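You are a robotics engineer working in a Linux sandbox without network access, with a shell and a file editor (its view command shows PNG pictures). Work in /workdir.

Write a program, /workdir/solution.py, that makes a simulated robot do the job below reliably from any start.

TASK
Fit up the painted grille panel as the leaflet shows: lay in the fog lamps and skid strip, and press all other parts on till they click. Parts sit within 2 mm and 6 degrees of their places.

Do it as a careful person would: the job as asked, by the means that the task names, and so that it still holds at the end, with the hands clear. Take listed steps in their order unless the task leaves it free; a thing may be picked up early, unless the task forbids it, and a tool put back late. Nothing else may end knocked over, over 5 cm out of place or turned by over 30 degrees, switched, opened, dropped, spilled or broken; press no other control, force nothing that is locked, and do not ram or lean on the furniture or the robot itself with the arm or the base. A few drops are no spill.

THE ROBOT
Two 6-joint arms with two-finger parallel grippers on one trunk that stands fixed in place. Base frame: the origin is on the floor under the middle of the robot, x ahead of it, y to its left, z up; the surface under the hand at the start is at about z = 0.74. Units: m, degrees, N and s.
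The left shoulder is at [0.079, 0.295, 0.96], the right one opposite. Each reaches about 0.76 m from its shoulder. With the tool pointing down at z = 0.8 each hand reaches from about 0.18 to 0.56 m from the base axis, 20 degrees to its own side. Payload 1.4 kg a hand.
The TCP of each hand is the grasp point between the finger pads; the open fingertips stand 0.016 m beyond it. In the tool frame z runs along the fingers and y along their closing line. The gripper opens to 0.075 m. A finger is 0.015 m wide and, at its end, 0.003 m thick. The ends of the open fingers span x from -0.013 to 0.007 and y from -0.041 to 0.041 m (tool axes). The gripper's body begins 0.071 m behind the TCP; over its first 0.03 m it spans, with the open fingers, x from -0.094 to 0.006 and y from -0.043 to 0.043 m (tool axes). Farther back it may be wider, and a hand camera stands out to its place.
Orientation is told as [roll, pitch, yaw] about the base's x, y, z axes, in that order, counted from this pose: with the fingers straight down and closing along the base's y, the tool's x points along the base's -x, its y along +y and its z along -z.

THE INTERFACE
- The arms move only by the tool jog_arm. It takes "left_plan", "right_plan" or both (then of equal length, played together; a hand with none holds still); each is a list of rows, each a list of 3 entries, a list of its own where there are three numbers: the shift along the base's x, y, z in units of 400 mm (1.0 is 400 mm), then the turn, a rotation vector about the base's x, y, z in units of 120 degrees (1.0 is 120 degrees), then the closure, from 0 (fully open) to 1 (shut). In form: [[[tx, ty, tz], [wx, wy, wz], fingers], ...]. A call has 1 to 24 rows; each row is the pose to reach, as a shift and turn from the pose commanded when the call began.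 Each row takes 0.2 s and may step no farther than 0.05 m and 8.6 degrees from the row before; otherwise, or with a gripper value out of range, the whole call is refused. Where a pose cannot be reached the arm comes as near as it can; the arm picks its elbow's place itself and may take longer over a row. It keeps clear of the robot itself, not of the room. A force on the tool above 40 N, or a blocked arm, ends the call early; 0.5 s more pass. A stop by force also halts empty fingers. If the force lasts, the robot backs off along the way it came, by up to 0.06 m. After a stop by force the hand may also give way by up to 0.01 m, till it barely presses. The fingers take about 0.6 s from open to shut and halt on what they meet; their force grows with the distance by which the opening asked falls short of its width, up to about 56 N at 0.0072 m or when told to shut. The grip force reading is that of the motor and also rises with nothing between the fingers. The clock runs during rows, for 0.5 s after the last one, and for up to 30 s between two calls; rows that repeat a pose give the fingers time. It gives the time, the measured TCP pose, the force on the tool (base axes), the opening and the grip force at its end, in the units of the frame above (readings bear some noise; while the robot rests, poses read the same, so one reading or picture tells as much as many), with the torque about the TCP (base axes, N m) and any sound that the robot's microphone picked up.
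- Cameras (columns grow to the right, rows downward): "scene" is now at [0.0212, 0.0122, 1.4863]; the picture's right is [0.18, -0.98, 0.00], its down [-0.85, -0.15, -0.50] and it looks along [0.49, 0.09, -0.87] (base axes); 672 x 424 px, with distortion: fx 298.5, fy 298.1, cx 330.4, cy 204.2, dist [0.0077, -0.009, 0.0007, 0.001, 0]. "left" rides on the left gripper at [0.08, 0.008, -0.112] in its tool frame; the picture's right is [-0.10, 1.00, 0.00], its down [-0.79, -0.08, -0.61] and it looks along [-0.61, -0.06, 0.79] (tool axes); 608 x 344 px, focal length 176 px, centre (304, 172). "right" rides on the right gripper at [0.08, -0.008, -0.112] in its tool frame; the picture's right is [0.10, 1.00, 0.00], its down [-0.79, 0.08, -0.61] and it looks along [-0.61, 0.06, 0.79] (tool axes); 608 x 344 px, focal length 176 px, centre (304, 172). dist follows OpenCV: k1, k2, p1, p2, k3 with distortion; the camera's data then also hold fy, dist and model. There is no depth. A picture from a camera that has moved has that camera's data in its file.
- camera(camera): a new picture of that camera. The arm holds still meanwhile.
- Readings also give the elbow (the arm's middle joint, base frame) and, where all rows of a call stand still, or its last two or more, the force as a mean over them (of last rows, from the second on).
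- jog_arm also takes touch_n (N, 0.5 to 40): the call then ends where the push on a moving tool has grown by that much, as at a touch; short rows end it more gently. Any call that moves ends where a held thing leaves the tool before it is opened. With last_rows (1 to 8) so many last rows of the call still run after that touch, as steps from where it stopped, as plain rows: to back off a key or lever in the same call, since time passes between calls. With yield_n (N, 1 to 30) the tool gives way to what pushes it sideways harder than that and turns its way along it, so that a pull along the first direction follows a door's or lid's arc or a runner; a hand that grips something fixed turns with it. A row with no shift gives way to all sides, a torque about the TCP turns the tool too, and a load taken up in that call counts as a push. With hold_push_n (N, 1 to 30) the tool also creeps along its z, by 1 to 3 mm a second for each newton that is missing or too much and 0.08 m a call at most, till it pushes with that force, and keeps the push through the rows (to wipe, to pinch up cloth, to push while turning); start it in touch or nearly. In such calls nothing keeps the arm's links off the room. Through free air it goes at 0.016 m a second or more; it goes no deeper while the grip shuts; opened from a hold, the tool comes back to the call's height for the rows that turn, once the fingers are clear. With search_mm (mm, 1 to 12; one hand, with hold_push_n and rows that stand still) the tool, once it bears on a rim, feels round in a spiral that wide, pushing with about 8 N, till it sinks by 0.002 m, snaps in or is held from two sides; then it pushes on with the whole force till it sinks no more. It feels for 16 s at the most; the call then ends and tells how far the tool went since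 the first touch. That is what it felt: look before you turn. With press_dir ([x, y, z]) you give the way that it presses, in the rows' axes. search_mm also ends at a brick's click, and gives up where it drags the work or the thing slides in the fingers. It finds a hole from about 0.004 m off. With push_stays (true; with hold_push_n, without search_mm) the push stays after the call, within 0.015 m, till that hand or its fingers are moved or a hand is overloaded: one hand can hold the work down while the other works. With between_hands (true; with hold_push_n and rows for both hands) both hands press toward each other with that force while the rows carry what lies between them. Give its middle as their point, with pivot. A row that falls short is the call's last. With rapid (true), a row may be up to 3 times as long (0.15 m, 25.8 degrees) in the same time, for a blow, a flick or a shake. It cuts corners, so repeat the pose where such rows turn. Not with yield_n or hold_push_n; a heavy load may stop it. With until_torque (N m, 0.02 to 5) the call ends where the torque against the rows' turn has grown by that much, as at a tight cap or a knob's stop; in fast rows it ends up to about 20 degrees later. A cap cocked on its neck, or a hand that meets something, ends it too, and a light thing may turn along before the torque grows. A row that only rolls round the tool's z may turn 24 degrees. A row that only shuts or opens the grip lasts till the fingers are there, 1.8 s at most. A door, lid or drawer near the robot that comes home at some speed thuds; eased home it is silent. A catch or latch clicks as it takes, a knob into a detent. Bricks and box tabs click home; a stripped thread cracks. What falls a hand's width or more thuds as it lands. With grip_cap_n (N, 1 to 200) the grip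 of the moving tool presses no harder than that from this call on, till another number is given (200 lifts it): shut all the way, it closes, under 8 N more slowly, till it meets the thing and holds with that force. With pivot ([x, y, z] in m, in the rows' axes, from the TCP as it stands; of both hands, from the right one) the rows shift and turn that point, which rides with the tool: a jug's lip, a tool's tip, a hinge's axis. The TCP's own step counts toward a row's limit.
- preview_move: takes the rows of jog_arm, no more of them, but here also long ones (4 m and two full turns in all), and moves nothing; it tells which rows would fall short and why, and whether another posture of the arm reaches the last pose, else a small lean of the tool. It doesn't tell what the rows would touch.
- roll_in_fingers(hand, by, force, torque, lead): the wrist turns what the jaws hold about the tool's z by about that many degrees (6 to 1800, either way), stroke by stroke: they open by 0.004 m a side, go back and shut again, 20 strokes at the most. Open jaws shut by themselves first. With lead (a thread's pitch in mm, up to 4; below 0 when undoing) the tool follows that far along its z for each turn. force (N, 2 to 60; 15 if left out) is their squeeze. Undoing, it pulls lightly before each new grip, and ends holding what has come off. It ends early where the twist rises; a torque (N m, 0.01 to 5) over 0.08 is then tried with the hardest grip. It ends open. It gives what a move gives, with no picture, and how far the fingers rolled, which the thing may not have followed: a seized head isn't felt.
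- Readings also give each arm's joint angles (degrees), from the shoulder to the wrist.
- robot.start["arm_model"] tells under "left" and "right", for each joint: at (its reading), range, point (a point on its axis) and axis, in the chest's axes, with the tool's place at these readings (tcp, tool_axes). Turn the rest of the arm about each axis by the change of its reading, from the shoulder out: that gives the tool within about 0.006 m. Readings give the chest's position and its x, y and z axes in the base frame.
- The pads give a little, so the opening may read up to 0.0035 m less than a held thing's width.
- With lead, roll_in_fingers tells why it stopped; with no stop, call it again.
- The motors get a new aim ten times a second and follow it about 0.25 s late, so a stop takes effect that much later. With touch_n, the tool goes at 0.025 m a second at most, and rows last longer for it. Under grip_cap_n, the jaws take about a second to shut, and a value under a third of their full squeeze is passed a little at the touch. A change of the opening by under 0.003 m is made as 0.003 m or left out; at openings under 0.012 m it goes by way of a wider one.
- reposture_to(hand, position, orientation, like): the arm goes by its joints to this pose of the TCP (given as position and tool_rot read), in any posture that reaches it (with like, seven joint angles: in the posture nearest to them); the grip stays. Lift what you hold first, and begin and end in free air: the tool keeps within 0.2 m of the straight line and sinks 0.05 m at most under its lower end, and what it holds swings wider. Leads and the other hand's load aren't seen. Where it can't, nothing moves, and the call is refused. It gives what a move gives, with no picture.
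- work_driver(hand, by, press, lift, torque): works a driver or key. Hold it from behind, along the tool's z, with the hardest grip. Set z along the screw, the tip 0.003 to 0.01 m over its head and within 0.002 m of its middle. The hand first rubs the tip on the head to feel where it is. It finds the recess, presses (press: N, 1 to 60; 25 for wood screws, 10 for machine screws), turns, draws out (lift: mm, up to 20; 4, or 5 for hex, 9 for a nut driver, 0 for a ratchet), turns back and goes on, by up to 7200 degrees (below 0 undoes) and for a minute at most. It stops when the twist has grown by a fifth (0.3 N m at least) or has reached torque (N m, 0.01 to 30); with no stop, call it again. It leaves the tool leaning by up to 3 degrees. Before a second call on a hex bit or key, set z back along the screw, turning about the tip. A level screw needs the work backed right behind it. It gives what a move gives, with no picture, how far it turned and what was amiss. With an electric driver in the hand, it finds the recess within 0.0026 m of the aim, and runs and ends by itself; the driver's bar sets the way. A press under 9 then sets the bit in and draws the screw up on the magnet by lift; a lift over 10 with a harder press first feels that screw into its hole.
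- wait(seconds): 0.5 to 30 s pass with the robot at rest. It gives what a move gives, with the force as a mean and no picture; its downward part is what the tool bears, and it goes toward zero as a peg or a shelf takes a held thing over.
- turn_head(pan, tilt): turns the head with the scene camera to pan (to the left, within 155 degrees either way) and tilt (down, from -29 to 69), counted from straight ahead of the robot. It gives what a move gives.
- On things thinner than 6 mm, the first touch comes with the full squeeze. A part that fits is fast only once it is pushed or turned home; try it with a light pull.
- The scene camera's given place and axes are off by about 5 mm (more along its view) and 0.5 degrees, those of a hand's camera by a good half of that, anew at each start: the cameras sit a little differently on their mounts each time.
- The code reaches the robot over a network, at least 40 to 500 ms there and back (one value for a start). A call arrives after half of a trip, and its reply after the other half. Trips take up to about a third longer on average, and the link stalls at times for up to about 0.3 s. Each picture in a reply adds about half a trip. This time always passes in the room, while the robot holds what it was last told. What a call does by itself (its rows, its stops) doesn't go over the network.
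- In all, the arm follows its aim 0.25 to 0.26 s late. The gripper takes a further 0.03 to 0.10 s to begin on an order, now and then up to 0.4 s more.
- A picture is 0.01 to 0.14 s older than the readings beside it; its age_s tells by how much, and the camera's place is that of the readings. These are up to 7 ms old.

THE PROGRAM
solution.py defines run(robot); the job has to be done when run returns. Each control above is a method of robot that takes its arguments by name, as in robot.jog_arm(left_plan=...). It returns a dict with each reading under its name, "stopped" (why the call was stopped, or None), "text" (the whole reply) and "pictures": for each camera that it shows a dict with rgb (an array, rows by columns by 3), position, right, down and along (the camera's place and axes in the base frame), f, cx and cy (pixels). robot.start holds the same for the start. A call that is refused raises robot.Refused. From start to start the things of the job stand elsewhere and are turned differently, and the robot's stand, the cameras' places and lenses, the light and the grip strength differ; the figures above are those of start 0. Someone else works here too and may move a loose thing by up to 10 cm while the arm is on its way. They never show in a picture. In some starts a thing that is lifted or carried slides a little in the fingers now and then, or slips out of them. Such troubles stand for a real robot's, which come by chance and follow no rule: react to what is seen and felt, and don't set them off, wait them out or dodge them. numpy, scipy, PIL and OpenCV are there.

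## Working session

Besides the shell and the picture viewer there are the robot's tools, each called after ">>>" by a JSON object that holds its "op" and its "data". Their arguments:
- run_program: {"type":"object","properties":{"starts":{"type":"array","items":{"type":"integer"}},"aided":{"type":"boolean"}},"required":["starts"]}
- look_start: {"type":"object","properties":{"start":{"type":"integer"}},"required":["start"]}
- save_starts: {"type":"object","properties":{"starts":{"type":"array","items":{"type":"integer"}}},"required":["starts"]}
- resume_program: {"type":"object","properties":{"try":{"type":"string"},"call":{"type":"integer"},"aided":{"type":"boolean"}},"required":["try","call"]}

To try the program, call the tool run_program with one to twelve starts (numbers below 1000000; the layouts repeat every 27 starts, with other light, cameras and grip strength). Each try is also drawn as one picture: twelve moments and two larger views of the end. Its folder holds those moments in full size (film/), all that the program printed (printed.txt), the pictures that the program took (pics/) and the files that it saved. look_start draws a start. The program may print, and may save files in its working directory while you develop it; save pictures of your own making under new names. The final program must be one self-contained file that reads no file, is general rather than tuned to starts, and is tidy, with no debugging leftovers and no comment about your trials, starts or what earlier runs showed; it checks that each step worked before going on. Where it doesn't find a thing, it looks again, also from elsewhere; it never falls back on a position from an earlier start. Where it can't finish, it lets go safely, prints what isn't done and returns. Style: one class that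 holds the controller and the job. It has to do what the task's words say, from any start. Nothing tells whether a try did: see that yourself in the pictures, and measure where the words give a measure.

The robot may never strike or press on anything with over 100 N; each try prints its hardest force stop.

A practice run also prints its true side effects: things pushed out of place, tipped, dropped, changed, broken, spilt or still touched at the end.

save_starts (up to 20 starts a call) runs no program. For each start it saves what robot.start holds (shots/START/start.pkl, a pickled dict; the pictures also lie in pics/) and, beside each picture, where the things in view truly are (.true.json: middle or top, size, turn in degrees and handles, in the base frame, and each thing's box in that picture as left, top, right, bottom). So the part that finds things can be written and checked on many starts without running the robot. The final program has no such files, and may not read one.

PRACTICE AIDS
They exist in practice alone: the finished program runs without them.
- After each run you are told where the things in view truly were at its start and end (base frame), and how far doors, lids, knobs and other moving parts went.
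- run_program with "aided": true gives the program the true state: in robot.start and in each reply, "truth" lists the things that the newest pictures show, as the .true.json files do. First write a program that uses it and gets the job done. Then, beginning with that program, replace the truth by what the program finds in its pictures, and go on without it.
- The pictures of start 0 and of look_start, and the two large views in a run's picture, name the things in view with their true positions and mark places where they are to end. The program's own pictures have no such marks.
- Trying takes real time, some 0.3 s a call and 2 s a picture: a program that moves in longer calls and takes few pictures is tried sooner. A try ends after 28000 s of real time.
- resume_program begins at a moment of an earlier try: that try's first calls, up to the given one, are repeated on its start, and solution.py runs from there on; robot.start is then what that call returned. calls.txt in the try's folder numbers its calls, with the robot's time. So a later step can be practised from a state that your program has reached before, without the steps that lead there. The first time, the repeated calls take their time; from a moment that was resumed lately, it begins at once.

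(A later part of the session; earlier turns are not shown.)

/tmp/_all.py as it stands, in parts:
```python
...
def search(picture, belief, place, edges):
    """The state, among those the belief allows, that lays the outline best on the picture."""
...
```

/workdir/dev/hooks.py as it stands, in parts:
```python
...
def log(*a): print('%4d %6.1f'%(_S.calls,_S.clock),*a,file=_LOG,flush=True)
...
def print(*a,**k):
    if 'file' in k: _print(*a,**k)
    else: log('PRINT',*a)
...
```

```bash
cd /workdir && cat src/c_vision.py src/d_plan.py
```

```text
# Pictures. A body is a shape with its pose.

SCENE_SIGMA = [4 * MM, 4 * MM, 8 * MM, 0.4 * DEG, 0.4 * DEG, 0.4 * DEG]


def read_picture(data):
    pose = shift(*data["position"])
    left, _, right = np.linalg.svd(np.array([data["right"], data["down"], data["along"]], float).T)
    pose[:3, :3] = left @ right
    return SimpleNamespace(rgb=np.asarray(data["rgb"], np.float32), pose=pose,
                           focal=np.array([data["f"], data.get("fy", data["f"])], float),
                           middle=np.array([data["cx"], data["cy"]]) - 0.5,
                           lens=np.array(data.get("dist", np.zeros(5)), float))


def project(picture, points):
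    """Pixels of points in the camera's frame."""
    flat = points[..., :2] / np.maximum(points[..., 2:], MM)
    if picture.lens.any():
        k1, k2, p1, p2, k3 = picture.lens
        square = np.minimum((flat**2).sum(-1, keepdims=True), 3)
        flat = flat * (1 + square * (k1 + square * (k2 + square * k3)) + 2 * flat @ [[p2], [p1]]) + square * [p2, p1]
    return flat * picture.focal + picture.middle


def in_frame(picture, pixels, margin=3):
    return ((pixels > margin) & (pixels < np.array(picture.rgb.shape[1::-1]) - 1 - margin)).all(-1)


def sample(image, pixels):
    """Values of an image at a two-dimensional array of pixels."""
    return cv2.remap(image, pixels.astype(np.float32), None, cv2.INTER_LINEAR, borderMode=cv2.BORDER_REPLICATE)


def unit(vectors):
    return vectors / (norm(vectors)[..., None] + 1e-12)


def moved(pose, bodies):
    return [(shape, pose @ own) for shape, own in bodies]


def cast(bodies, rays):
    """Distance and colour of what unit rays from the origin meet first."""
    distance, colour = np.full(len(rays), np.inf), np.full(len(rays), WOOD)
    for shape, pose in bodies:
        near = np.flatnonzero(norm(np.cross(rays, apply(pose, shape.centre))) < shape.radius)
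        if len(near):
            normals = shape.planes[:, :3] @ pose[:3, :3].T
            slope = rays[near] @ normals.T + 1e-12
            reach = (normals @ pose[:3, 3] - shape.planes[:, 3]) / slope
            enter = np.maximum.reduceat(np.where(slope < 0, reach, 0), shape.starts, 1)
            enter[enter >= np.minimum.reduceat(np.where(slope > 0, reach, np.inf), shape.starts, 1)] = np.inf
            nearer = enter.min(1) < distance[near]
            distance[near[nearer]] = enter.min(1)[nearer]
            colour[near[nearer]] = shape.colours[enter.argmin(1)[nearer]]
    return distance, colour


def outline(picture, bodies, others):
    """Points on the visible outlines of bodies in the camera's frame, with the colour step across each."""
    found = []
    for shape, pose in bodies:
        facing = (shape.faces * (inverse(pose)[:3, 3] - shape.points)[:, None]).sum(-1)
        rim = facing[:, 0] * facing[:, 1] < 0
        found.append(np.column_stack([apply(pose, shape.points[rim]), shape.steps[rim] @ pose[:3, :3].T,
                                      shape.faces[rim].sum(1) @ pose[:3, :3].T, shape.paint[rim]]))
    found = np.vstack(found)
    found = found[(found[:, 2] > 0.02) & in_frame(picture, project(picture, found[:, :3]))]
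    points, steps, paint = found[:, :3], found[:, 3:6], found[:, 9].astype(int)
    outward = unit(np.cross(points, steps))
    outward *= np.sign((outward * found[:, 6:9]).sum(1))[:, None]
    along = project(picture, points + steps / 2) - project(picture, points - steps / 2)
    across = unit(along[:, ::-1] * [1, -1])
    scale = ((project(picture, points + 1e-5 * outward) - project(picture, points)) * across).sum(1) / 1e-5
    rays = unit(points + np.array([-2, 0.02, 1.5])[:, None, None] * outward / (np.abs(scale)[:, None] + 1e-6))
    distance, colour = (a.reshape(3, -1) for a in cast(bodies + others, rays.reshape(-1, 3)))
    seen = (distance > norm(points) - [[0.02], [0.0005], [0.02]]).all(0) & (colour[1:] != paint).all(0)
    return SimpleNamespace(points=points[seen], across=(across * np.sign(scale)[:, None])[seen],
                           contrast=unit(PALETTE[colour[2]] - PALETTE[paint])[seen],
                           weight=np.minimum(norm(along) / 3, 1)[seen])


def search(picture, belief, place, edges):
    """The state, among those the belief allows, that lays the outline best on the picture."""
    root = root_of(belief)
    every = slice(None, None, 1 + len(edges.points) // 250)
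    points, across, contrast, weight = edges.points[every], edges.across[every], edges.contrast[every], edges.weight[every]
    pixels = project(picture, apply(place(np.vstack([belief.mean, belief.mean + 0.01 * root.T])), points))
    ways, sizes, _ = np.linalg.svd((pixels[1:] - pixels[0]).reshape(len(root), -1) / 0.01, full_matrices=False)
    spread = norm(sizes) / np.sqrt(len(points))
    basis = (root @ ways[:, :6]).T
    random = np.random.default_rng(0)
    trials = np.vstack([np.zeros(6), random.normal(size=(1500, 6)) * random.uniform(0.5, 1.6, (1500, 1))])
    best, scatter = trials[:1], 1.0
    while scatter * spread > 0.6:
        reach = np.clip(0.4 * scatter * spread, 1, 6)
        image = cv2.GaussianBlur(picture.rgb, (0, 0), 0.6 * reach)
        pixels = project(picture, apply(place(belief.mean + trials @ basis), points))
        step = ((sample(image, pixels + reach * across) - sample(image, pixels - reach * across)) * contrast).sum(-1)
        score = 60 * np.tanh(step / 50) @ weight / weight.sum() - 0.5 * (trials**2).sum(1)
        best = trials[np.argsort(-score)[:20]]
        scatter *= 0.7
        jitter = random.normal(size=(500, 6)) * np.minimum(0.4 * scatter * sizes[0] / (sizes[:6] + 1e-9), 0.5 * scatter**0.5)
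        trials = np.vstack([best, np.repeat(best, 25, 0) + jitter])
    return belief.mean + best[0] @ basis


def trace(picture, belief, place, bodies, others):
    """Fits the outline of bodies to a picture.

    place(states) gives the pose of the bodies' common frame in the camera's; others, in the camera's frame, may
    hide them. Returns the new belief, with the share and the length of the outline that was found.
    """
    def edges_at(state):
        pose = place(state)
        edges = outline(picture, moved(pose, bodies), others)
        edges.points = apply(inverse(pose), edges.points)
        return edges

    def misfit(states):
        return ((project(picture, apply(place(states), edges.points)) - targets) * edges.across).sum(-1)

    unseen = SimpleNamespace(mean=belief.mean, cov=belief.cov, surprise=0.0, share=0.0, length=0.0)
    edges = edges_at(belief.mean)
    if edges.weight.sum() < 4 or len(edges.points) < 6:
        return unseen
    state = search(picture, belief, place, edges)
    image = cv2.GaussianBlur(picture.rgb, (0, 0), 0.7)
    for reach in (3, 2, 1.5):
        edges = edges_at(state)
        if edges.weight.sum() < 4:
            return unseen
        pixels = project(picture, apply(place(state), edges.points))
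        offsets = np.arange(-reach - 1, reach + 1.1, 0.5)
        profile = (sample(image, pixels + offsets[:, None, None] * edges.across) * edges.contrast).sum(-1)
        slope = profile[2:] - profile[:-2]
        peaks = np.where((slope[1:-1] >= slope[2:]) & (slope[1:-1] > slope[:-2]), slope[1:-1], 0)
        index, column = (peaks / (1 + (offsets[2:-2, None] / reach) ** 2)).argmax(0), np.arange(len(pixels))
        before, peak, after = (slope[index + k, column] for k in range(3))
        fine = np.clip(0.25 * (after - before) / np.maximum(2 * peak - before - after, 1e-6), -0.25, 0.25)
        targets = pixels + (offsets[index + 2] + fine)[:, None] * edges.across
        weight = edges.weight * np.clip((peaks[index, column] - 4) / 8, 1e-6, 1)
        sigma = 0.3 * np.sqrt((1 + weight.sum() / 60) / weight)
        fit = adjust(belief, misfit, sigma, state, outlier=0.6 * reach, shared=0.2)
        state = fit.mean
    fit.length = weight @ (np.abs(misfit(state)) < 1)
    fit.share = fit.length / edges.weight.sum()
    return fit


def top_view(picture, image, xs, ys, z):
    """An image of the picture, laid out on a level grid with x along its rows."""
    grid = np.stack(np.broadcast_arrays(xs[:, None], ys[None], z), -1)
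    return sample(image, project(picture, apply(inverse(picture.pose), grid)))


def find_panel(picture):
    """Pose of the panel in the room, or None; x runs to the right along it and y away from the robot."""
    cell = 4 * MM
    xs, ys = np.arange(0.05, 0.95, cell), np.arange(-0.7, 0.7, cell)
    view = top_view(picture, picture.rgb, xs, ys, PANEL_Z)
    blueness = np.clip(4 * (view[..., 2] - view[..., 0]) / (view.mean(-1) + 20), -1, 1)
    patches = [(np.multiply(PANEL_OUTLINE, [1.08, 1.16]), -1), (PANEL_OUTLINE, 1)] + [(h, -0.5) for h in PANEL_HOLES]
    matches = []
    for yaw in np.arange(-120, -59, 1.5) * DEG:
        template = np.zeros((111, 151), np.float32)
        for patch, value in patches:
            cells = np.dot(patch, turn("z", yaw)[:2, :2].T) * MM / cell + [55, 75]
            cv2.fillPoly(template, [np.int32(16 * cells[:, ::-1])], value, shift=4)
        _, score, _, (column, row) = cv2.minMaxLoc(cv2.matchTemplate(blueness, template, cv2.TM_CCORR))
        matches.append((score, shift(xs[row + 55], ys[column + 75], PANEL_Z) @ turn("z", yaw)))
    rough = max(matches, key=lambda match: match[0])[1]
    belief = new_belief([*SCENE_SIGMA, 8 * MM, 8 * MM, 0, 0, 0, 2 * DEG])
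    fit = trace(picture, belief, lambda s: inverse(picture.pose @ to_pose(s[..., :6])) @ rough @ to_pose(s[..., 6:]),
                [(PANEL, shift())], [])
    picture.pose = picture.pose @ to_pose(fit.mean[:6])
    return rough @ to_pose(fit.mean[6:]) if fit.share > 0.6 else None


# Planning. The room is a map of heights; a plan is a list of carries, each with one hand and one grip.

MAP_CELL, MAP_CORNER, MAP_SIZE = 1.5 * MM, np.array([0.0, -0.9]), (700, 1200)
PLATFORM_LOW, PLATFORM_HIGH = np.array([-1, -0.44, 0.8]), np.array([0.166, 0.44, 0.875])
FINGER_LENGTH = FINGER_SECTIONS[0][0] * MM
PAD = np.array([0.5, 0, 13]) * MM
WIDEST = 0.075
STOPOVER_COST = 25


def finger_points(gap):
    """Points on the outside of both fingers, in the tool's frame."""
    sections = np.array(FINGER_SECTIONS)[::-1]
    levels = [16.9, 12, 5, -3, -11, -20, -32, -46, -66]
    back, front, inner, outer = (np.interp(levels, sections[:, 0], column) for column in sections.T[1:])
    around = [(front, inner), (front, outer), ((front + back) / 2, 0.8 * outer), (back, inner + 2.5)]
    return np.vstack([np.column_stack([x, side * (y + gap / 2 / MM), levels]) for side in (1, -1) for x, y in around]) * MM


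def hand_points():
    """Points on the gripper's body, the wrist and the hand camera, in the tool's frame."""
    body = prism([(x, y) for x in np.linspace(-94, 6, 5) for y in np.linspace(-43, 43, 5)], -101, -71)
    wrist = prism(circle(70, -44)[::3], -135, -175)
    camera = prism([(x, y) for x in (-15, 0, 15) for y in (-24, 0, 24)], -22, 0)
    return np.vstack([body, wrist, apply(shift(80, 0, -112) @ turn("y", -38 * DEG), camera)]) * MM


HAND_POINTS = hand_points()


def platform_gap(points):
    return np.maximum(points - PLATFORM_HIGH, PLATFORM_LOW - points).max(-1).min(-1)


def map_cells(points):
    cells = np.clip((points[..., :2] - MAP_CORNER) / MAP_CELL + 0.5, 0, np.subtract(MAP_SIZE, 1)).astype(np.int32)
    return cells[..., 0], cells[..., 1]


def make_room(bodies, ground):
    """Heights with these bodies on the ground: as they are, and with a margin round everything."""
    heights = ground.copy()
    solids = [apply(pose, solid) for shape, pose in bodies for solid in shape.solids]
    for solid in sorted(solids, key=lambda corners: corners[:, 2].max()):
        cv2.fillConvexPoly(heights, cv2.convexHull(np.column_stack(map_cells(solid)[::-1])), solid[:, 2].max())
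    return SimpleNamespace(fine=heights, coarse=cv2.dilate(heights, np.ones((17, 17), np.uint8)))


def clearance(heights, points):
    return (points[..., 2] - heights[map_cells(points)]).min(-1)


def lying(kind, x, y, yaw, tilt):
    """Pose of a part on the table, with its middle over x and y."""
    rest = turn("x", tilt) @ shift(z=-kind.height / 2)
    return shift(x, y, TABLE_Z - apply(rest, kind.shape.corners)[:, 2].min()) @ turn("z", yaw) @ rest


def list_grips(kind, tilt):
    """Tool poses in the part's frame, with the width between the jaws and a cost for each."""
    grips = []
    for across, width in ((shift(), kind.width), (turn("z", 90 * DEG), kind.length),
                          (turn("x", 90 * DEG), kind.height), (turn("x", -90 * DEG), kind.height)):
        for from_end in (0.025, 0.055, 0.085) if kind in SLATS else (kind.length / 2,):
            along = min(from_end - kind.length / 2, 0)
            for pitch in np.arange(-180, 180, 4) * DEG if 0 < width < WIDEST else ():
                hand = across @ turn("y", pitch) @ FINGERS_DOWN @ shift(*-PAD)
                level = kind.sunk + 2.5 * MM - apply(hand, finger_points(0)[::9])[:, 2].min()
                if across[2, 2] < 0.5:
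                    level = kind.height / 2
                elif tilt or abs(pitch) > 45 * DEG:
                    level = kind.sunk + min(5 * MM, 0.35 * (kind.height - kind.sunk))
                if tilt or hand[2, 2] < -0.45:
                    grips.append((shift(along, 0, level) @ hand, width, (along / 0.03) ** 2 + 90 * (width > 0.07)))
    return [np.array(column) for column in zip(*grips)]


def list_variants(kind):
    """Ways to hold a part at one place: turned so that it looks the same and, if it is long, leaning a little."""
    leans = turn("x", np.arange(-28, 29, 4) * DEG if kind.length > 0.07 else np.zeros(1))
    leans = shift(z=-apply(leans, kind.shape.corners)[..., 2].min(-1)) @ leans
    return (kind.turns[:, None] @ leans).reshape(-1, 4, 4)


def pose_costs(arm, room, tools, widths):
    """How awkward it is to bring the tool down into each of these poses; infinite where it cannot be done."""
    costs = np.full(len(tools), np.inf)
    chosen = np.flatnonzero(tools[:, 2, 2] < -0.45)
    for rise in (0.04, -0.012, 0):
        joints = joints_for(arm, shift(z=rise) @ tools[chosen])
        slack = np.minimum(joints - JOINT_LOW, JOINT_HIGH - joints) / DEG
        chosen, joints, slack = (values[slack.min(1) > 3] for values in (chosen, joints, slack))
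    tools, read = tools[chosen], SHOULDER[arm.name] @ forward(joints)
    cost = (np.arccos(np.minimum(-tools[:, 2, 2], 1)) / (15 * DEG)) ** 2 + 120 * np.abs(tools[:, 2, 1])
    cost += (np.maximum(60 - joints[:, 2] / DEG, 0) / 7) ** 2 + 0.5 * np.maximum(10 - slack.min(1), 0)
    headroom = clearance(room.coarse, apply(tools, HAND_POINTS)) / MM
    cost += np.where(headroom < 4, np.inf, 0.5 * np.maximum(15 - headroom, 0))
    for width in np.unique(widths[chosen]):
        same = widths[chosen] == width
        points = np.vstack([finger_points(width + 12 * MM), HAND_POINTS])
        gap = np.minimum(platform_gap(apply(tools[same], points)) + 3 * MM, platform_gap(apply(read[same], points))) / MM
        cost[same] += np.where(gap < 2, np.inf, np.maximum(30 - gap, 0))
        for spare, penalty in ((2, 60), (7, 30), (13, 10), (22, 3)):
            points = apply(tools[same], finger_points(width + spare * MM))
            cost[same] += penalty * (clearance(room.fine, points) < 0.5 * MM)
    for name, failed in room.failures:
        alike = np.exp(-(norm((tools - failed)[:, :3, 0]) / 0.4) ** 2) * (norm((tools - failed)[:, :2, 3]) < 0.025)
        cost += 50 * (name == arm.name) * alike
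    costs[chosen] = cost
    return costs


def grip_costs(arms, room, kind, grips, widths, poses):
    """For each pose of a part, each arm and each grip: the least cost, and the variant that has it."""
    tools = poses[:, None, None] @ (list_variants(kind)[:, None] @ grips)
    widths = np.broadcast_to(widths, tools.shape[:3]).ravel()
    costs = np.stack([pose_costs(arm, room, tools.reshape(-1, 4, 4), widths).reshape(tools.shape[:3]) for arm in arms], 1)
    return costs.min(2), costs.argmin(2)


def skew_grips(arms, room, part):
    """Grips that don't lie flat on a part. They only serve to fetch it from where no other grip reaches."""
    kind, random = part.kind, np.random.default_rng(len(room.failures))
    tools = turn("z", random.uniform(-1, 1, 30000)) @ turn("y", random.uniform(-1.1, 0.3, 30000))
    tools = tools @ turn("z", random.uniform(-3, 3, 30000)) @ FINGERS_DOWN @ shift(*-PAD)
    grips = inverse(part.pose) @ shift(*apply(part.pose, kind.shape.corners.mean(0))) @ tools
    widths = np.ptp(grips[:, :3, 1] @ kind.shape.corners[::1 + len(kind.shape.corners) // 100].T, axis=1).round(3)
    tips = apply(part.pose @ grips, finger_points(0)[::9])[..., 2].min(1) - (widths / 2 + 7 * MM) * np.abs(tools[:, 2, 1])
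    rise = np.maximum(apply(part.pose, kind.shape.corners)[:, 2].min() + MM - tips, 0)
    grips = inverse(part.pose) @ shift(z=rise) @ part.pose @ grips
    closing = np.abs(grips[:, :3, 1])
    skew = np.arccos(np.minimum(closing.max(1) if kind.length else norm(closing[:, :2]), 1))
    extra = 40 + (skew / (5 * DEG)) ** 2 + (rise / MM) ** 2 + np.where(widths > WIDEST - 8 * MM, np.inf, 0)
    costs = extra + np.min([pose_costs(arm, room, part.pose @ grips, widths) for arm in arms], 0)
    return [column[np.argsort(costs)[:10]] for column in (grips, widths, extra)]


def free_places(room, kind, tilt):
    """Some poses in which a part can be put down in between."""
    random = np.random.default_rng(len(room.failures))
    poses = lying(kind, random.uniform(0.23, 0.55, 3000), random.normal(0, 0.25, 3000), random.uniform(0, 7, 3000), tilt)
    cells = map_cells(apply(poses, 1.3 * kind.shape.points[::7]))
    return poses[((room.coarse[cells] < TABLE_Z + MM) & room.table[cells]).all(1)][:60]


def plan_carry(arms, room, part, seat, direct=False):
    """The first carry of the easiest way to bring a part to a seat, by way of the table if that helps."""
    kind = part.kind
    grips, widths, extra = list_grips(kind, part.tilt)
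    flat = len(grips)
    poses = np.array([part.pose, shift(z=(5 if part.tilt else 3) * MM) @ seat])
    costs, variants = grip_costs(arms, room, kind, grips, widths, poses)
    onward = np.array([np.inf, 0])
    if not direct and (costs.sum(0) + extra).min() > min(STOPOVER_COST + (costs[1] + extra).min() + costs[0].min(), 80):
        if costs[0].min() > 50:
            grips, widths, extra = map(np.concatenate, zip((grips, widths, extra), skew_grips(arms, room, part)))
        poses = np.vstack([poses, free_places(room, kind, part.tilt)])
        costs, variants = grip_costs(arms, room, kind, grips, widths, poses)
        costs[1, :, flat:] = np.inf
        onward = np.append(onward, np.full(len(poses) - 2, np.inf))
        for _ in range(2):
            onward[2:] = STOPOVER_COST + (costs[2:] + extra + (costs + onward[:, None, None]).min(0)).min((1, 2))
    totals = costs[0] + extra + costs + onward[:, None, None]
    goal, hand, grip = np.unravel_index(totals.argmin(), totals.shape)
    poses[1] = seat
    start, end = (poses[k] @ list_variants(kind)[variants[k, hand, grip]] for k in (0, goal))
    return SimpleNamespace(cost=totals.min(), reach=costs[0].min(), arm=arms[hand], part=part, grip=grips[grip],
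                           width=widths[grip], flat=grip < flat, approach=inverse(part.pose) @ start @ grips[grip],
                           start=start, end=end, seat=seat if goal == 1 else None)
```

```bash
cd /workdir && cat src/e_finding.py dev/hooks.py dev/full.py dev/rd.sh dev/build.sh
```

```text
# Finding things. A picture is laid out on the map, and shapes are matched against what differs from the table.

MAP_POINTS = np.dstack([*(np.indices(MAP_SIZE).T * MAP_CELL + MAP_CORNER).T, np.full(MAP_SIZE, TABLE_Z)])
SMALLEST_PATCH = 80 * MM**2 / MAP_CELL**2


def grown(mask, radius):
    return cv2.distanceTransform(np.uint8(~mask), cv2.DIST_L2, 3) * MAP_CELL <= radius


def patches_of(mask):
    """The cells of each connected patch that is large enough to matter."""
    _, labels, sizes, _ = cv2.connectedComponentsWithStats(np.uint8(mask))
    return [np.argwhere(labels == label) for label in range(1, len(sizes)) if sizes[label, 4] > SMALLEST_PATCH]


def mask_of(cells):
    mask = np.zeros(MAP_SIZE, bool)
    mask[tuple(cells.T)] = True
    return mask


def hull_of(patches):
    hull = np.zeros(MAP_SIZE, np.uint8)
    if patches:
        cv2.fillConvexPoly(hull, cv2.convexHull(np.int32(np.vstack(patches)[:, ::-1])), 1)
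    return hull > 0


def lay_out(picture, bodies, reach):
    """How much each cell of the map speaks for each colour (1) or for bare table (-1), where the table is in sight."""
    points = apply(inverse(picture.pose), MAP_POINTS)
    pixels = project(picture, points)
    flat = (np.indices(picture.rgb.shape[1::-1]).T[::2, ::2] - picture.middle) / picture.focal
    rays = unit(np.dstack([flat, np.ones(flat.shape[:2])]))
    hidden = np.isfinite(cast(moved(inverse(picture.pose), bodies), rays.reshape(-1, 3))[0]).reshape(rays.shape[:2])
    seen = in_frame(picture, pixels) & (norm(points) < reach) & ~grown(sample(np.float32(hidden), pixels / 2) > 0.3, 3 * MM)
    view = sample(picture.rgb, pixels)
    light = view.mean(-1)
    warmth = (view[..., 0] - view[..., 2]) / (view[..., 0] + view[..., 2] + 20)
    wood = ~grown(~seen | (warmth < 0.2) | (light < 60), 7 * MM)
    stretches = patches_of(wood)
    table = hull_of([cells for cells in stretches if len(cells) > 0.06 * max(map(len, stretches))])
    seen &= table
    if wood.any():
        light, warmth = light / np.median(light[wood]), warmth / np.median(warmth[wood])
    present = np.clip(np.maximum((0.55 - warmth) / 0.2, (0.62 - 0.25 * warmth - light) / 0.12), -1, 1)
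    blue, dark, pale = np.clip([-4 * warmth - 0.4, (0.7 - light) / 0.3, (light - 0.7) / 0.3], 0, 1)
    fits = [np.full(MAP_SIZE, 0.3), 1.5 * dark - 0.5 - 0.5 * blue, 1.3 * np.maximum(blue, 0.7 * pale) - 0.3,
            1 - 0.8 * dark - blue, 2 * pale - 1 - blue, 0.9 - blue]
    evidence = np.float32([np.where(present > 0, present * fit, present) for fit in fits])
    evidence[BLACK] = np.maximum(evidence[BLACK], np.clip((0.56 - light) / 0.2, -1, 0.4) - blue)
    evidence[CHROME] = np.maximum(evidence[CHROME], cv2.dilate(evidence[CHROME], np.ones((3, 3))) - 0.6)
    return SimpleNamespace(evidence=np.where(seen, evidence, np.float32(-0.05)), seen=seen, present=seen & (present > 0),
                           table=table, light=light, eye=picture.pose[:3, 3])


def match_shape(view, evidence, cells, kind, tilt, yaw):
    """The best place among some cells for a part that lies in this way, with how well it explains them."""
    pose = lying(kind, *MAP_POINTS[tuple((cells.min(0) + cells.max(0)) // 2)][:2], yaw, tilt)
    solids = [apply(pose, solid) - view.eye for solid in kind.shape.solids]
    shadows = [(view.eye[:2] + s[:, :2] * (TABLE_Z - view.eye[2]) / s[:, 2:] - MAP_CORNER) / MAP_CELL for s in solids]
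    corner = np.floor(np.vstack(shadows).min(0)).astype(int)
    template = np.full(np.int32(np.vstack(shadows).max(0) - corner + 2), 255, np.uint8)
    for index in np.argsort([-norm(solid.mean(0)) for solid in solids]):
        corners = shadows[index] - corner - 0.5 * unit(shadows[index] - shadows[index].mean(0))
        cv2.fillConvexPoly(template, cv2.convexHull(np.int32(16 * corners[:, ::-1])), int(kind.shape.colours[index]), shift=4)
    play = np.minimum(np.ptp(cells, axis=0) // 2, 80) + 8
    window = np.ix_(*(np.arange(corner[k] - play[k], corner[k] + play[k] + template.shape[k]) % MAP_SIZE[k] for k in (0, 1)))
    scores = sum(cv2.matchTemplate(evidence[colour][window], np.float32(template == colour), cv2.TM_CCORR)
                 for colour in set(kind.shape.colours))
    offset = np.unravel_index(scores.argmax(), scores.shape) - play
    covered = (np.argwhere(template < 255) + corner + offset) % MAP_SIZE
    seen = view.seen[tuple(covered.T)]
    return SimpleNamespace(kind=kind, tilt=tilt, yaw=yaw, pose=shift(*offset * MAP_CELL) @ pose, fitted=False,
                           covered=covered, score=scores.max(), quality=scores.max() / ((seen & (template[template < 255] != WOOD)).sum() + 10))


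def match_patch(view, cells):
    """The part that best explains a patch of cells, or some of it."""
    evidence = np.where(view.seen & ~grown(mask_of(cells), 4 * MM), np.float32(-1), view.evidence)
    evidence[WOOD] = np.maximum(evidence[WOOD], 0)
    angles = np.arange(0, 180, 0.5) * DEG
    across = np.column_stack([-np.sin(angles), np.cos(angles)]) @ cells.T
    direction = angles[np.argmax([np.square(np.convolve(np.bincount(np.int32(4 * (row - row.min()))), np.ones(12))).sum()
                                  for row in across])]
    matches = []
    for kind in LEAFLET:
        if kind.width * max(kind.width, kind.length) < 4 * len(cells) * MAP_CELL**2:
            yaws = np.arange(0, 360, 20) if kind.tilt else np.arange(0, 180, 15) if 0 < kind.length < 0.1 else [0]
            matches += [match_shape(view, evidence, cells, kind, kind.tilt, direction + yaw * DEG) for yaw in yaws]
    return max((match_shape(view, evidence, cells, good.kind, good.tilt, good.yaw + step * 0.8 * MM / good.kind.shape.radius)
                for good in sorted(matches, key=lambda match: -match.score)[:3] for step in range(-4, 5)),
               key=lambda match: match.score)


def find_things(view):
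    """The parts on the table, and the cells that bulky things take up."""
    patches = patches_of(~grown(~grown(view.present, 2 * MM), 2 * MM))
    parts, bulky, solid = [], np.zeros(MAP_SIZE, bool), ~grown(~view.present, 2.5 * MM)
    while patches:
        cells = patches.pop()
        area, sides = len(cells) * MAP_CELL**2, np.multiply(cv2.minAreaRect(np.int32(cells))[1], MAP_CELL)
        if area > 0.03 or area > max(0.006, 0.6 * sides.prod()) and sides.min() > 0.045:
            # A smaller patch may be just the label of a carton that has the colour of the table.
            bulky |= cv2.dilate(np.uint8(mask_of(cells)), np.ones((15, 75) if area < 0.03 else (1, 1))) > 0
        elif solid[tuple(cells.T)].any():
            best = match_patch(view, cells)
            taken = grown(hull_of([best.covered]), 4 * MM)
            rest = mask_of(cells) & ~taken
            if best.quality > 0.3 and len(cells) - rest.sum() > 0.8 * SMALLEST_PATCH:
                round_it = grown(hull_of([best.covered]), 7 * MM) & ~taken
                best.whole = view.seen[taken].all()
                best.merit = best.quality - view.evidence[:, round_it][1:].max(0).mean()
                parts.append(best)
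                patches += patches_of(rest)
    return [part for part in parts if not bulky[tuple(part.covered.T)].all()], bulky


def find_block(view):
    """The wooden block, which shows only by its four holes, as a list of bodies."""
    grain = cv2.blur(np.abs(view.light - cv2.blur(view.light, (21, 21))), (21, 21))
    spots = cv2.morphologyEx(view.light, cv2.MORPH_BLACKHAT, np.ones((9, 9))) - 4 * grain
    spots = cv2.dilate(spots * view.seen, np.ones((3, 3)))
    matches = []
    for yaw in np.arange(0, 90, 3) * DEG:
        holes = np.zeros((49, 49), np.uint8)
        holes[tuple(np.int32(24.5 + 32 * MM / MAP_CELL * turn("z", yaw + np.arange(45, 360, 90) * DEG)[:, :2, 0].T))] = 1
        _, score, _, (column, row) = cv2.minMaxLoc(cv2.erode(spots, holes))
        matches.append((score, yaw, row, column))
    score, yaw, row, column = max(matches)
    top = MAP_POINTS[row, column] + (view.eye - MAP_POINTS[row, column]) * BLOCK.height / (view.eye[2] - TABLE_Z)
    return [(BLOCK.shape, lying(BLOCK, *top[:2], yaw, 0.0))] if score > 0.02 else []


# ---- dev hooks ----
import pickle as _pk, time as _time, re as _re, traceback as _tb
np.set_printoptions(precision=1,suppress=True,linewidth=220)
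_LOG=open('log.txt','w'); _REC=[]; _S=SimpleNamespace(n=0,clock=0,pic=None,fits=[],truth={},calls=0,t0=_time.time())
U=np.array([MM,MM,MM,DEG,DEG,DEG]); KINDS={k.name:k for k in LEAFLET}
def log(*a): print('%4d %6.1f'%(_S.calls,_S.clock),*a,file=_LOG,flush=True)
def rpy(T): return Rotation.from_matrix((T@FINGERS_DOWN)[:3,:3]).as_euler('xyz',degrees=True).round().astype(int)
def _things(r):
    t=r.get('truth') or []
    return t['things'] if isinstance(t,dict) else t
class Tap:
    def __init__(s,r): s.r=r; s.start=r.start; _S.truth=_things(r.start)
    def __getattr__(s,name):
        f=getattr(s.r,name)
        if name=='Refused': return f
        def g(**kw):
            if _time.time()-_S.t0>CAP: raise TimeoutError('cap')
            r=f(**kw); _S.calls+=1; _S.clock=r.get('clock',_S.clock); _S.last=r
            if name=='camera':
                _S.n+=1; _S.truth=_things(r); d=r['pictures'][kw['camera']]
                cv2.imwrite('i%03d.jpg'%_S.n,np.asarray(d['rgb'])[...,::-1],[cv2.IMWRITE_JPEG_QUALITY,97,cv2.IMWRITE_JPEG_SAMPLING_FACTOR,cv2.IMWRITE_JPEG_SAMPLING_FACTOR_444])
                _REC.append(dict(what='pic',n=_S.n,cam=kw['camera'],data={k:v for k,v in d.items() if k!='rgb'},truth=_S.truth,call=_S.calls))
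            else:
                extra=[l for l in r['text'].split('\n') if l.strip() and 'joints allow' not in l and not _re.match(r'(left_|right_|chest|head|clock|truth|stops so far)',l)]
                opts={k:v for k,v in kw.items() if 'plan' not in k and k!='press_dir'}; h='left' if 'left_plan' in kw else 'right'
                if extra or r.get('stopped'): log('   ',name,opts,'F',r.get(h+'_wrist_force'),'w',r.get(h+'_gripper_width'),r.get('stopped') or '',' | '.join(extra)[:400])
            return r
        return g
_trace=trace
def _name(shape):
    return next((k.name for k in LEAFLET+[BLOCK] if k.shape is shape),'panel' if shape is PANEL else 'palm' if shape is PALM else 'f1' if shape is FINGERS[1] else 'f-1' if shape is FINGERS[-1] else '?')
def trace(picture,belief,place,bodies,others):
    f=_trace(picture,belief,place,bodies,others)
    _REC.append(dict(what='fit',n=_S.n,name=_name(bodies[0][0]),T0=place(belief.mean),T=place(f.mean),bodies=[(_name(s),p) for s,p in bodies],others=[(_name(s),p) for s,p in others],share=f.share,length=f.length,surprise=f.surprise))
    log('      #%d fit %s share %.2f len %d surprise %.1f'%(_S.n,_REC[-1]['name'],f.share,f.length,f.surprise))
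    return f
def dump(): _pk.dump(_REC,open('rec.pkl','wb'))
def truth_parts(T):
    return [SimpleNamespace(kind=KINDS[t['name']],tilt=KINDS[t['name']].tilt,fitted=False,pose=lying(KINDS[t['name']],*t['centre'][:2],t['yaw']*DEG,KINDS[t['name']].tilt)) for t in T if t['name'] in KINDS]
def true_part(j,kind,c):
    L=[t for t in _S.truth if t['name']==kind.name]
    return min(L,key=lambda t:norm(t['centre']-c)) if L else None
def true_of(j,part,pose):
    c=apply(pose,part.kind.shape.centre); t=true_part(j,part.kind,c)
    if t is None or norm(t['centre']-c)>.15: return ''
    return 'true-ref %s yaw %d tilt %d'%((t['centre']-c)*1e3,t['yaw'],t['tilt'])
SHORT={k.name:n for k,n in zip(LEAFLET,['s4','s3','s2','s1','fog','ring','run','sens','tow','cam','radar','strip','rivet'])}
def brief(parts): return ' '.join('%s%s(%.2f,%.2f)q%.1f'%(SHORT[p.kind.name],'/%d'%round(p.tilt/DEG) if p.tilt!=p.kind.tilt else '',*middle(p)[:2],p.merit) for p in parts if not p.fitted)
def wrap(j,name,before=None,after=None):
    f=getattr(j,name)
    def g(*a,**k):
        if before: before(*a,**k)
        r=f(*a,**k)
        if after: after(r,*a,**k)
        return r
    setattr(j,name,g)
_print=print
def print(*a,**k):
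    if 'file' in k: _print(*a,**k)
    else: log('PRINT',*a)
def instrument(j):
    S=_S; S.plan=None
    def sv(r):
        cnt={SHORT[k.name]:sum(p.kind is k for p in j.parts)-len(k.seats) for k in LEAFLET}
        log('SURVEY #%d'%S.n,{k:v for k,v in cnt.items() if v},'block',len(j.blocks)); log('  parts',brief(j.parts))
        log('  truth',' '.join('%s(%.3f,%.3f,%.3f)t%d'%(SHORT.get(t['name']),*t['centre'],t['tilt']) for t in S.truth))
        _REC.append(dict(what='survey',n=S.n,panel=j.panel,parts=[(p.kind.name,p.pose,p.fitted,p.tilt) for p in j.parts]))
    wrap(j,'survey',after=sv)
    def nt(r,arm,pic,*a):
        log('  notice #%d'%S.n,brief(r)); _REC.append(dict(what='notice',n=S.n,pose=pic.pose,tool=j.tool(arm),gap=arm.gap,panel=j.panel,parts=[(p.kind.name,p.pose,p.fitted,p.tilt) for p in j.parts]))
    wrap(j,'notice',after=nt)
    def pl(p,*a):
        S.plan=p; log('PLAN',SHORT[p.part.kind.name],p.arm.name,'cost %.0f'%p.cost,'at',p.part.pose[:2,3]*1e3,rpy(p.part.pose@p.approach),'->',rpy(p.end@p.grip),'w%.0f'%(p.width/MM),'seat' if p.seat is not None else 'STOP %s'%(p.end[:2,3]*1e3))
    wrap(j,'plan',after=pl)
    wrap(j,'inspect',after=lambda r,p:log(' inspected #%d'%S.n,r,true_of(j,p.part,p.part.pose)))
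    wrap(j,'pick',after=lambda r,p:log(' picked #%d gap %.1f'%(S.n,p.arm.gap/MM),'grip',to_vector(shift(*-PAD)@p.arm.grip@p.grip@shift(*PAD))/U,true_of(j,p.part,p.arm.taken_from)))
    wrap(j,'check_grip',after=lambda r,arm,*a:log('  #%d at'%S.n,to_vector(inverse(S.plan.end)@j.part_pose(arm))/U,'grip',to_vector(shift(*-PAD)@j.in_hand(arm)@S.plan.grip@shift(*PAD))/U,'Fz %.0f'%arm.force[2],true_of(j,arm.held,S.plan.end)))
    wrap(j,'press',after=lambda r,arm,*a:log('  press',a,r))
    wrap(j,'push_home',before=lambda p:log(' push_home'),after=lambda r,p:log(' pushed',r))
    wrap(j,'insert',after=lambda r,p:log(' inserted',SHORT[p.part.kind.name],r))
    wrap(j,'look_round',before=lambda k:log('LOOKROUND',k.name))
    wrap(j,'fit_all',after=lambda r,k:(log('DONE' if not j.open_seats(k) else 'GAVEUP',k.name),dump()))
def run(robot):
    j=GrilleFitter(Tap(robot)); instrument(j)
    try: body(j)
    except TimeoutError: log('CAP')
    except Exception: log(_tb.format_exc()); _print(_tb.format_exc()[-500:])
    log('END real %.0f cpu %.0f'%(_time.time()-_S.t0,_time.process_time())); dump()
CAP=1500
def body(j): j.run()
#!/bin/sh
# usage: rd.sh runfolder  -> filtered log
grep -vE ' fit |  parts |  truth |  notice ' runs/$1/log.txt | sed -E 's/  +/ /g; s/jog_arm \{\} //; s/; the commanded pose.*//' | cut -c1-170
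#!/bin/sh
# usage: build.sh [experiment.py]  (no argument: the final program)
cd /workdir; if [ -n "$1" ]; then cat src/[a-y]_*.py dev/hooks.py "$@" > solution.py; else cat src/[a-z]_*.py > solution.py; fi; python3 -m py_compile solution.py && wc -l solution.py
```

```bash
cd /workdir && for s in 2 13 16 6; do echo "=== $s"; dev/rd.sh 014_start$s | grep -E 'PRINT|SURVEY|LOOKROUND|GAVEUP|left the tool|pop|thud|STOP|END|CAP|stopped|blocked|push_home|pushed' | cut -c1-160; done
```

```text
=== 2
 6 16.0 SURVEY #1 {'cam': 1, 'radar': 1} block 1
 60 122.1 push_home
 67 135.3 pushed True
 234 406.6 push_home
 249 436.6 pushed True
 276 482.5 PLAN run left cost 64 at [636. 346.5] [ 12 12 -99] -> [ 0 12 51] w16 STOP [316.3 -95.2]
 303 543.1 PRINT Trying again: the running lamp isn't where it was.
 309 557.0 SURVEY #87 {'radar': 1, 'rivet': -1} block 1
 426 750.4 PRINT Trying again: the right arm was held up: out of reach.
 436 770.8 SURVEY #124 {'s4': 1, 'sens': 1} block 1
 487 854.5 push_home
 496 872.2 pushed True
 641 1118.5 PRINT Trying again: the radar cover doesn't go in.
 652 1142.7 SURVEY #172 {'s4': 1, 'radar': 2, 'rivet': -2} block 1
 706 1234.2 PLAN rivet right cost 43 at [ 554.9 -493.3] [ 0 -25 -47] -> [ 0 -25 84] w16 STOP [ 295. -158.2]
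 752 1316.1 push_home
 760 1331.5 pushed True
 760 1331.5 PLAN rivet right cost 177 at [643.8 -18.6] [-27 2 135] -> [ 2 4 86] w16 STOP [ 295. -158.2]
 769 1359.9 PRINT Trying again: the fingers met something beside the push rivet.
 779 1376.3 PRINT Trying again: the panel isn't in sight.
 785 1380.9 PRINT Trying again: the panel isn't in sight.
 791 1385.6 PRINT Trying again: the panel isn't in sight.
 797 1390.4 PRINT Trying again: the panel isn't in sight.
 803 1395.0 PRINT Trying again: the panel isn't in sight.
 809 1399.7 PRINT Trying again: the panel isn't in sight.
 815 1404.5 PRINT Trying again: the panel isn't in sight.
 821 1409.1 PRINT Trying again: the panel isn't in sight.
 827 1413.8 PRINT Trying again: the panel isn't in sight.
 833 1418.7 PRINT Trying again: the panel isn't in sight.
 839 1423.3 PRINT Trying again: the panel isn't in sight.
 845 1428.0 PRINT Trying again: the panel isn't in sight.
 851 1432.8 PRINT Trying again: the panel isn't in sight.
 857 1437.4 PRINT Trying again: the panel isn't in sight.
 863 1442.1 PRINT Trying again: the panel isn't in sight.
 869 1446.9 PRINT Trying again: the panel isn't in sight.
 875 1451.5 PRINT Trying again: the panel isn't in sight.
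 875 1451.5 GAVEUP push rivet
 881 1456.3 END real 1309 cpu 102
=== 13
 6 17.5 SURVEY #1 {'radar': 1, 'rivet': -1} block 1
 243 445.5 push_home
 254 473.6 pushed True
 284 530.1 PLAN run left cost 25 at [582. 312.] [ 0 4 -101] -> [ 0 4 51] w16 STOP [316.3 -95.2]
 471 885.9 push_home
 480 905.0 pushed True
 507 952.3 F [-2.2, -1.8, -1.6] w 0.0228 heard: pop
 555 1037.8 push_home
 564 1055.2 pushed True
 587 1097.8 push_home
 595 1113.7 pushed True
 595 1113.7 PLAN rivet right cost 52 at [ 442.3 -267.2] [ 0 13 -65] -> [ 0 13 92] w16 STOP [ 306. -148.9]
 598 1125.8 PRINT Trying again: the push rivet isn't where it was.
 608 1141.9 PRINT Trying again: the panel isn't in sight.
 614 1147.6 PRINT Trying again: the panel isn't in sight.
 620 1153.5 PRINT Trying again: the panel isn't in sight.
 626 1159.4 PRINT Trying again: the panel isn't in sight.
 632 1165.2 PRINT Trying again: the panel isn't in sight.
 638 1171.2 PRINT Trying again: the panel isn't in sight.
 644 1177.1 PRINT Trying again: the panel isn't in sight.
 650 1182.7 PRINT Trying again: the panel isn't in sight.
 656 1188.6 PRINT Trying again: the panel isn't in sight.
 662 1194.4 PRINT Trying again: the panel isn't in sight.
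 668 1200.3 PRINT Trying again: the panel isn't in sight.
 674 1206.1 PRINT Trying again: the panel isn't in sight.
 680 1211.9 PRINT Trying again: the panel isn't in sight.
 686 1217.6 PRINT Trying again: the panel isn't in sight.
 692 1223.5 PRINT Trying again: the panel isn't in sight.
 698 1229.6 PRINT Trying again: the panel isn't in sight.
 704 1235.2 PRINT Trying again: the panel isn't in sight.
 704 1235.2 GAVEUP push rivet
 710 1241.1 END real 1051 cpu 75
=== 16
 6 17.1 SURVEY #1 {'cam': 1, 'rivet': -2} block 1
 231 400.2 push_home
 242 426.2 pushed True
 268 470.7 PLAN run left cost 61 at [651. 426.] [ 12 12 -90] -> [ 0 12 -68] w16 STOP [273.2 35. ]
 406 716.1 PLAN cam right cost 43 at [ 442.7 -302.7] [ 0 0 -50] -> [ 0 0 -84] w27 STOP [ 241.7 -595.5]
 423 746.2 F [1.1, -2.0, 0.1] w 0.0 stopped in row 3 (right hand): the held thing left the tool
 423 746.2 PRINT Trying again: the right arm was held up: stopped in row 3 (right hand): the held thing left the tool
 428 754.2 SURVEY #120 {'cam': 2, 'rivet': -2} block 1
 452 795.4 push_home
 460 810.3 pushed True
 548 955.8 push_home
 556 970.0 pushed True
 581 1017.7 push_home
 589 1031.9 pushed True
 589 1031.9 LOOKROUND push rivet
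 610 1110.3 PRINT Trying again: the right arm was held up: out of reach.
 620 1128.1 PRINT Trying again: the panel isn't in sight.
 626 1132.9 PRINT Trying again: the panel isn't in sight.
 632 1137.9 PRINT Trying again: the panel isn't in sight.
 638 1142.5 PRINT Trying again: the panel isn't in sight.
 644 1147.4 PRINT Trying again: the panel isn't in sight.
 650 1152.3 PRINT Trying again: the panel isn't in sight.
 656 1157.0 PRINT Trying again: the panel isn't in sight.
 662 1161.8 PRINT Trying again: the panel isn't in sight.
 668 1166.8 PRINT Trying again: the panel isn't in sight.
 674 1171.5 PRINT Trying again: the panel isn't in sight.
 680 1176.4 PRINT Trying again: the panel isn't in sight.
 686 1181.4 PRINT Trying again: the panel isn't in sight.
 692 1186.1 PRINT Trying again: the panel isn't in sight.
 698 1191.0 PRINT Trying again: the panel isn't in sight.
 704 1195.9 PRINT Trying again: the panel isn't in sight.
 710 1200.6 PRINT Trying again: the panel isn't in sight.
 716 1205.5 PRINT Trying again: the panel isn't in sight.
 716 1205.5 GAVEUP push rivet
 722 1210.5 END real 1013 cpu 78
=== 6
 6 19.2 SURVEY #1 {} block 1
 66 155.5 push_home
 74 176.0 pushed True
 171 376.3 PLAN fog left cost 30 at [610.5 235.5] [ 0 -24 -12] -> [ 0 -24 -144] w48 STOP [316.3 -95.2]
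 252 558.4 PLAN ring left cost 32 at [631.5 342. ] [ 0 -28 0] -> [ 0 -28 -144] w57 STOP [316.3 -95.2]
 330 731.9 PLAN run left cost 26 at [541.5 378. ] [ 0 -8 -48] -> [ 0 -8 51] w16 STOP [316.3 -95.2]
 485 1062.4 PRINT Trying again: the parking sensor doesn't go in.
 496 1089.6 SURVEY #138 {'cam': 1} block 1
 520 1145.0 PLAN sens right cost 71 at [ 732. -285.] [ 0 -48 25] -> [ 0 -48 74] w22 STOP [276.1 124.3]
 600 1332.0 PLAN cam right cost 102 at [ 620.4 -189.6] [ 0 -18 17] -> [ 0 -18 65] w26 STOP [324.4 27.9]
 602 1337.2 PRINT Trying again: the front camera isn't where it was.
 608 1353.0 SURVEY #167 {} block 1
 608 1353.0 PLAN cam right cost 136 at [ 620.3 -190.8] [ 0 -21 -6] -> [ 0 -21 -20] w25 STOP [ 277.8 -593.4]
 611 1364.4 PRINT Trying again: the front camera isn't where it was.
 617 1379.6 SURVEY #169 {'s1': 1, 'cam': -1} block 1
 617 1379.6 LOOKROUND front camera
 662 1549.5 PRINT Trying again: no front camera is in sight.
 667 1562.3 SURVEY #180 {'s1': 1} block 1
 667 1562.3 PLAN cam right cost 171 at [ 620.4 -191.1] [ 0 -18 17] -> [ 0 -18 -58] w26 STOP [ 335.5 -279.5]
 670 1573.5 PRINT Trying again: the front camera isn't where it was.
 676 1588.8 SURVEY #182 {'s1': 1} block 1
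 676 1588.8 PLAN cam right cost 211 at [ 620.2 -190.5] [ -2 13 118] -> [-2 13 8] w29 STOP [ 274.5 -134.6]
 683 1610.4 PRINT Trying again: the fingers met something beside the front camera.
 684 1612.5 PRINT Trying again: the right arm was held up: out of reach.
 690 1627.1 SURVEY #185 {'s1': 1} block 1
 690 1627.1 PLAN cam right cost 193 at [ 620.5 -191.4] [ 0 -18 16] -> [ 0 -18 -57] w26 STOP [333.5 -69.2]
 743 1740.8 push_home
 751 1759.5 pushed True
 796 1856.1 CAP
 796 1856.1 END real 1502 cpu 98
```

```bash
cd /workdir && cat > dev/dips.py <<'E'
import sys,re,glob,collections
import numpy as np
# dips per insertion, per kind
D=collections.defaultdict(list)
for f in sorted(glob.glob('runs/%s_start*/log.txt'%sys.argv[1])):
    st=f.split('start')[1].split('/')[0]; cur=None
    for l in open(f):
        m=re.search(r'PLAN (\w+) (\w+) cost (\d+).*-> \[(.*?)\] w\d+ (\w+)',l)
        if m: cur=dict(k=m[1],n=0,st=st,seat=m[5]=='seat',rpy=m[4],cost=m[3],pr=0)
        if cur and re.search(r'#\d+ at ',l): cur['n']+=1
        if cur and ' press ' in l: cur['pr']+=1
        if cur and ' inserted ' in l: D[cur['k']].append('%s:%d%s'%(st,cur['n']-2,'p'*max(cur['pr']-1,0))); cur=None
        if cur and 'PRINT Trying' in l and cur['n']>2: D[cur['k']].append('%s:%dX'%(st,cur['n']-2)); cur=None
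for k,v in D.items(): print(k,' '.join(v))
E
python3 dev/dips.py 014
```

```text
s4 1:1 10:3 13:1 16:2 2:2 22:1 3:1 5:1 6:5 9:2
s3 1:1 13:1 16:1 18:2 2:1 22:1X 3:2 5:3 6:1 9:2
s2 1:1 10:4 13:2p 16:1 2:1 22:1 3:1 5:2 6:1 9:2X 9:2
s1 1:1 10:1 13:1 16:1 2:1 22:1 3:2 5:24X 5:2 6:1 9:1
fog 1:1 1:1 10:1 10:1 13:1 13:1 16:1 16:1 2:1 2:1 22:3 22:1 3:1 5:1 5:1 6:1 6:1 9:1 9:1
ring 1:1 1:1 10:2 10:6 13:1 13:1 16:2 16:1 2:1 2:1 22:1 3:1 3:1 5:2 5:2 6:2 6:1 9:1
run 1:1 1:3 10:3 13:3 13:1 16:1 16:1 2:2 2:3 3:1 3:1 5:4 5:5 6:1 6:2 9:1 9:1
sens 1:24X 1:24X 1:24X 13:4ppp 13:1 16:4p 16:1 2:1 2:1 3:1 5:24X 6:24X 6:1 6:2 9:2 9:2
tow 13:3pp 16:1 2:6X 2:1 3:1 6:1 9:5
cam 13:1 16:1 2:2 6:4 9:1
radar 13:1 16:4p 2:24X 2:1 6:2
strip 13:3 16:3 2:3
rivet 13:1 13:1 16:1 16:1 2:1
```

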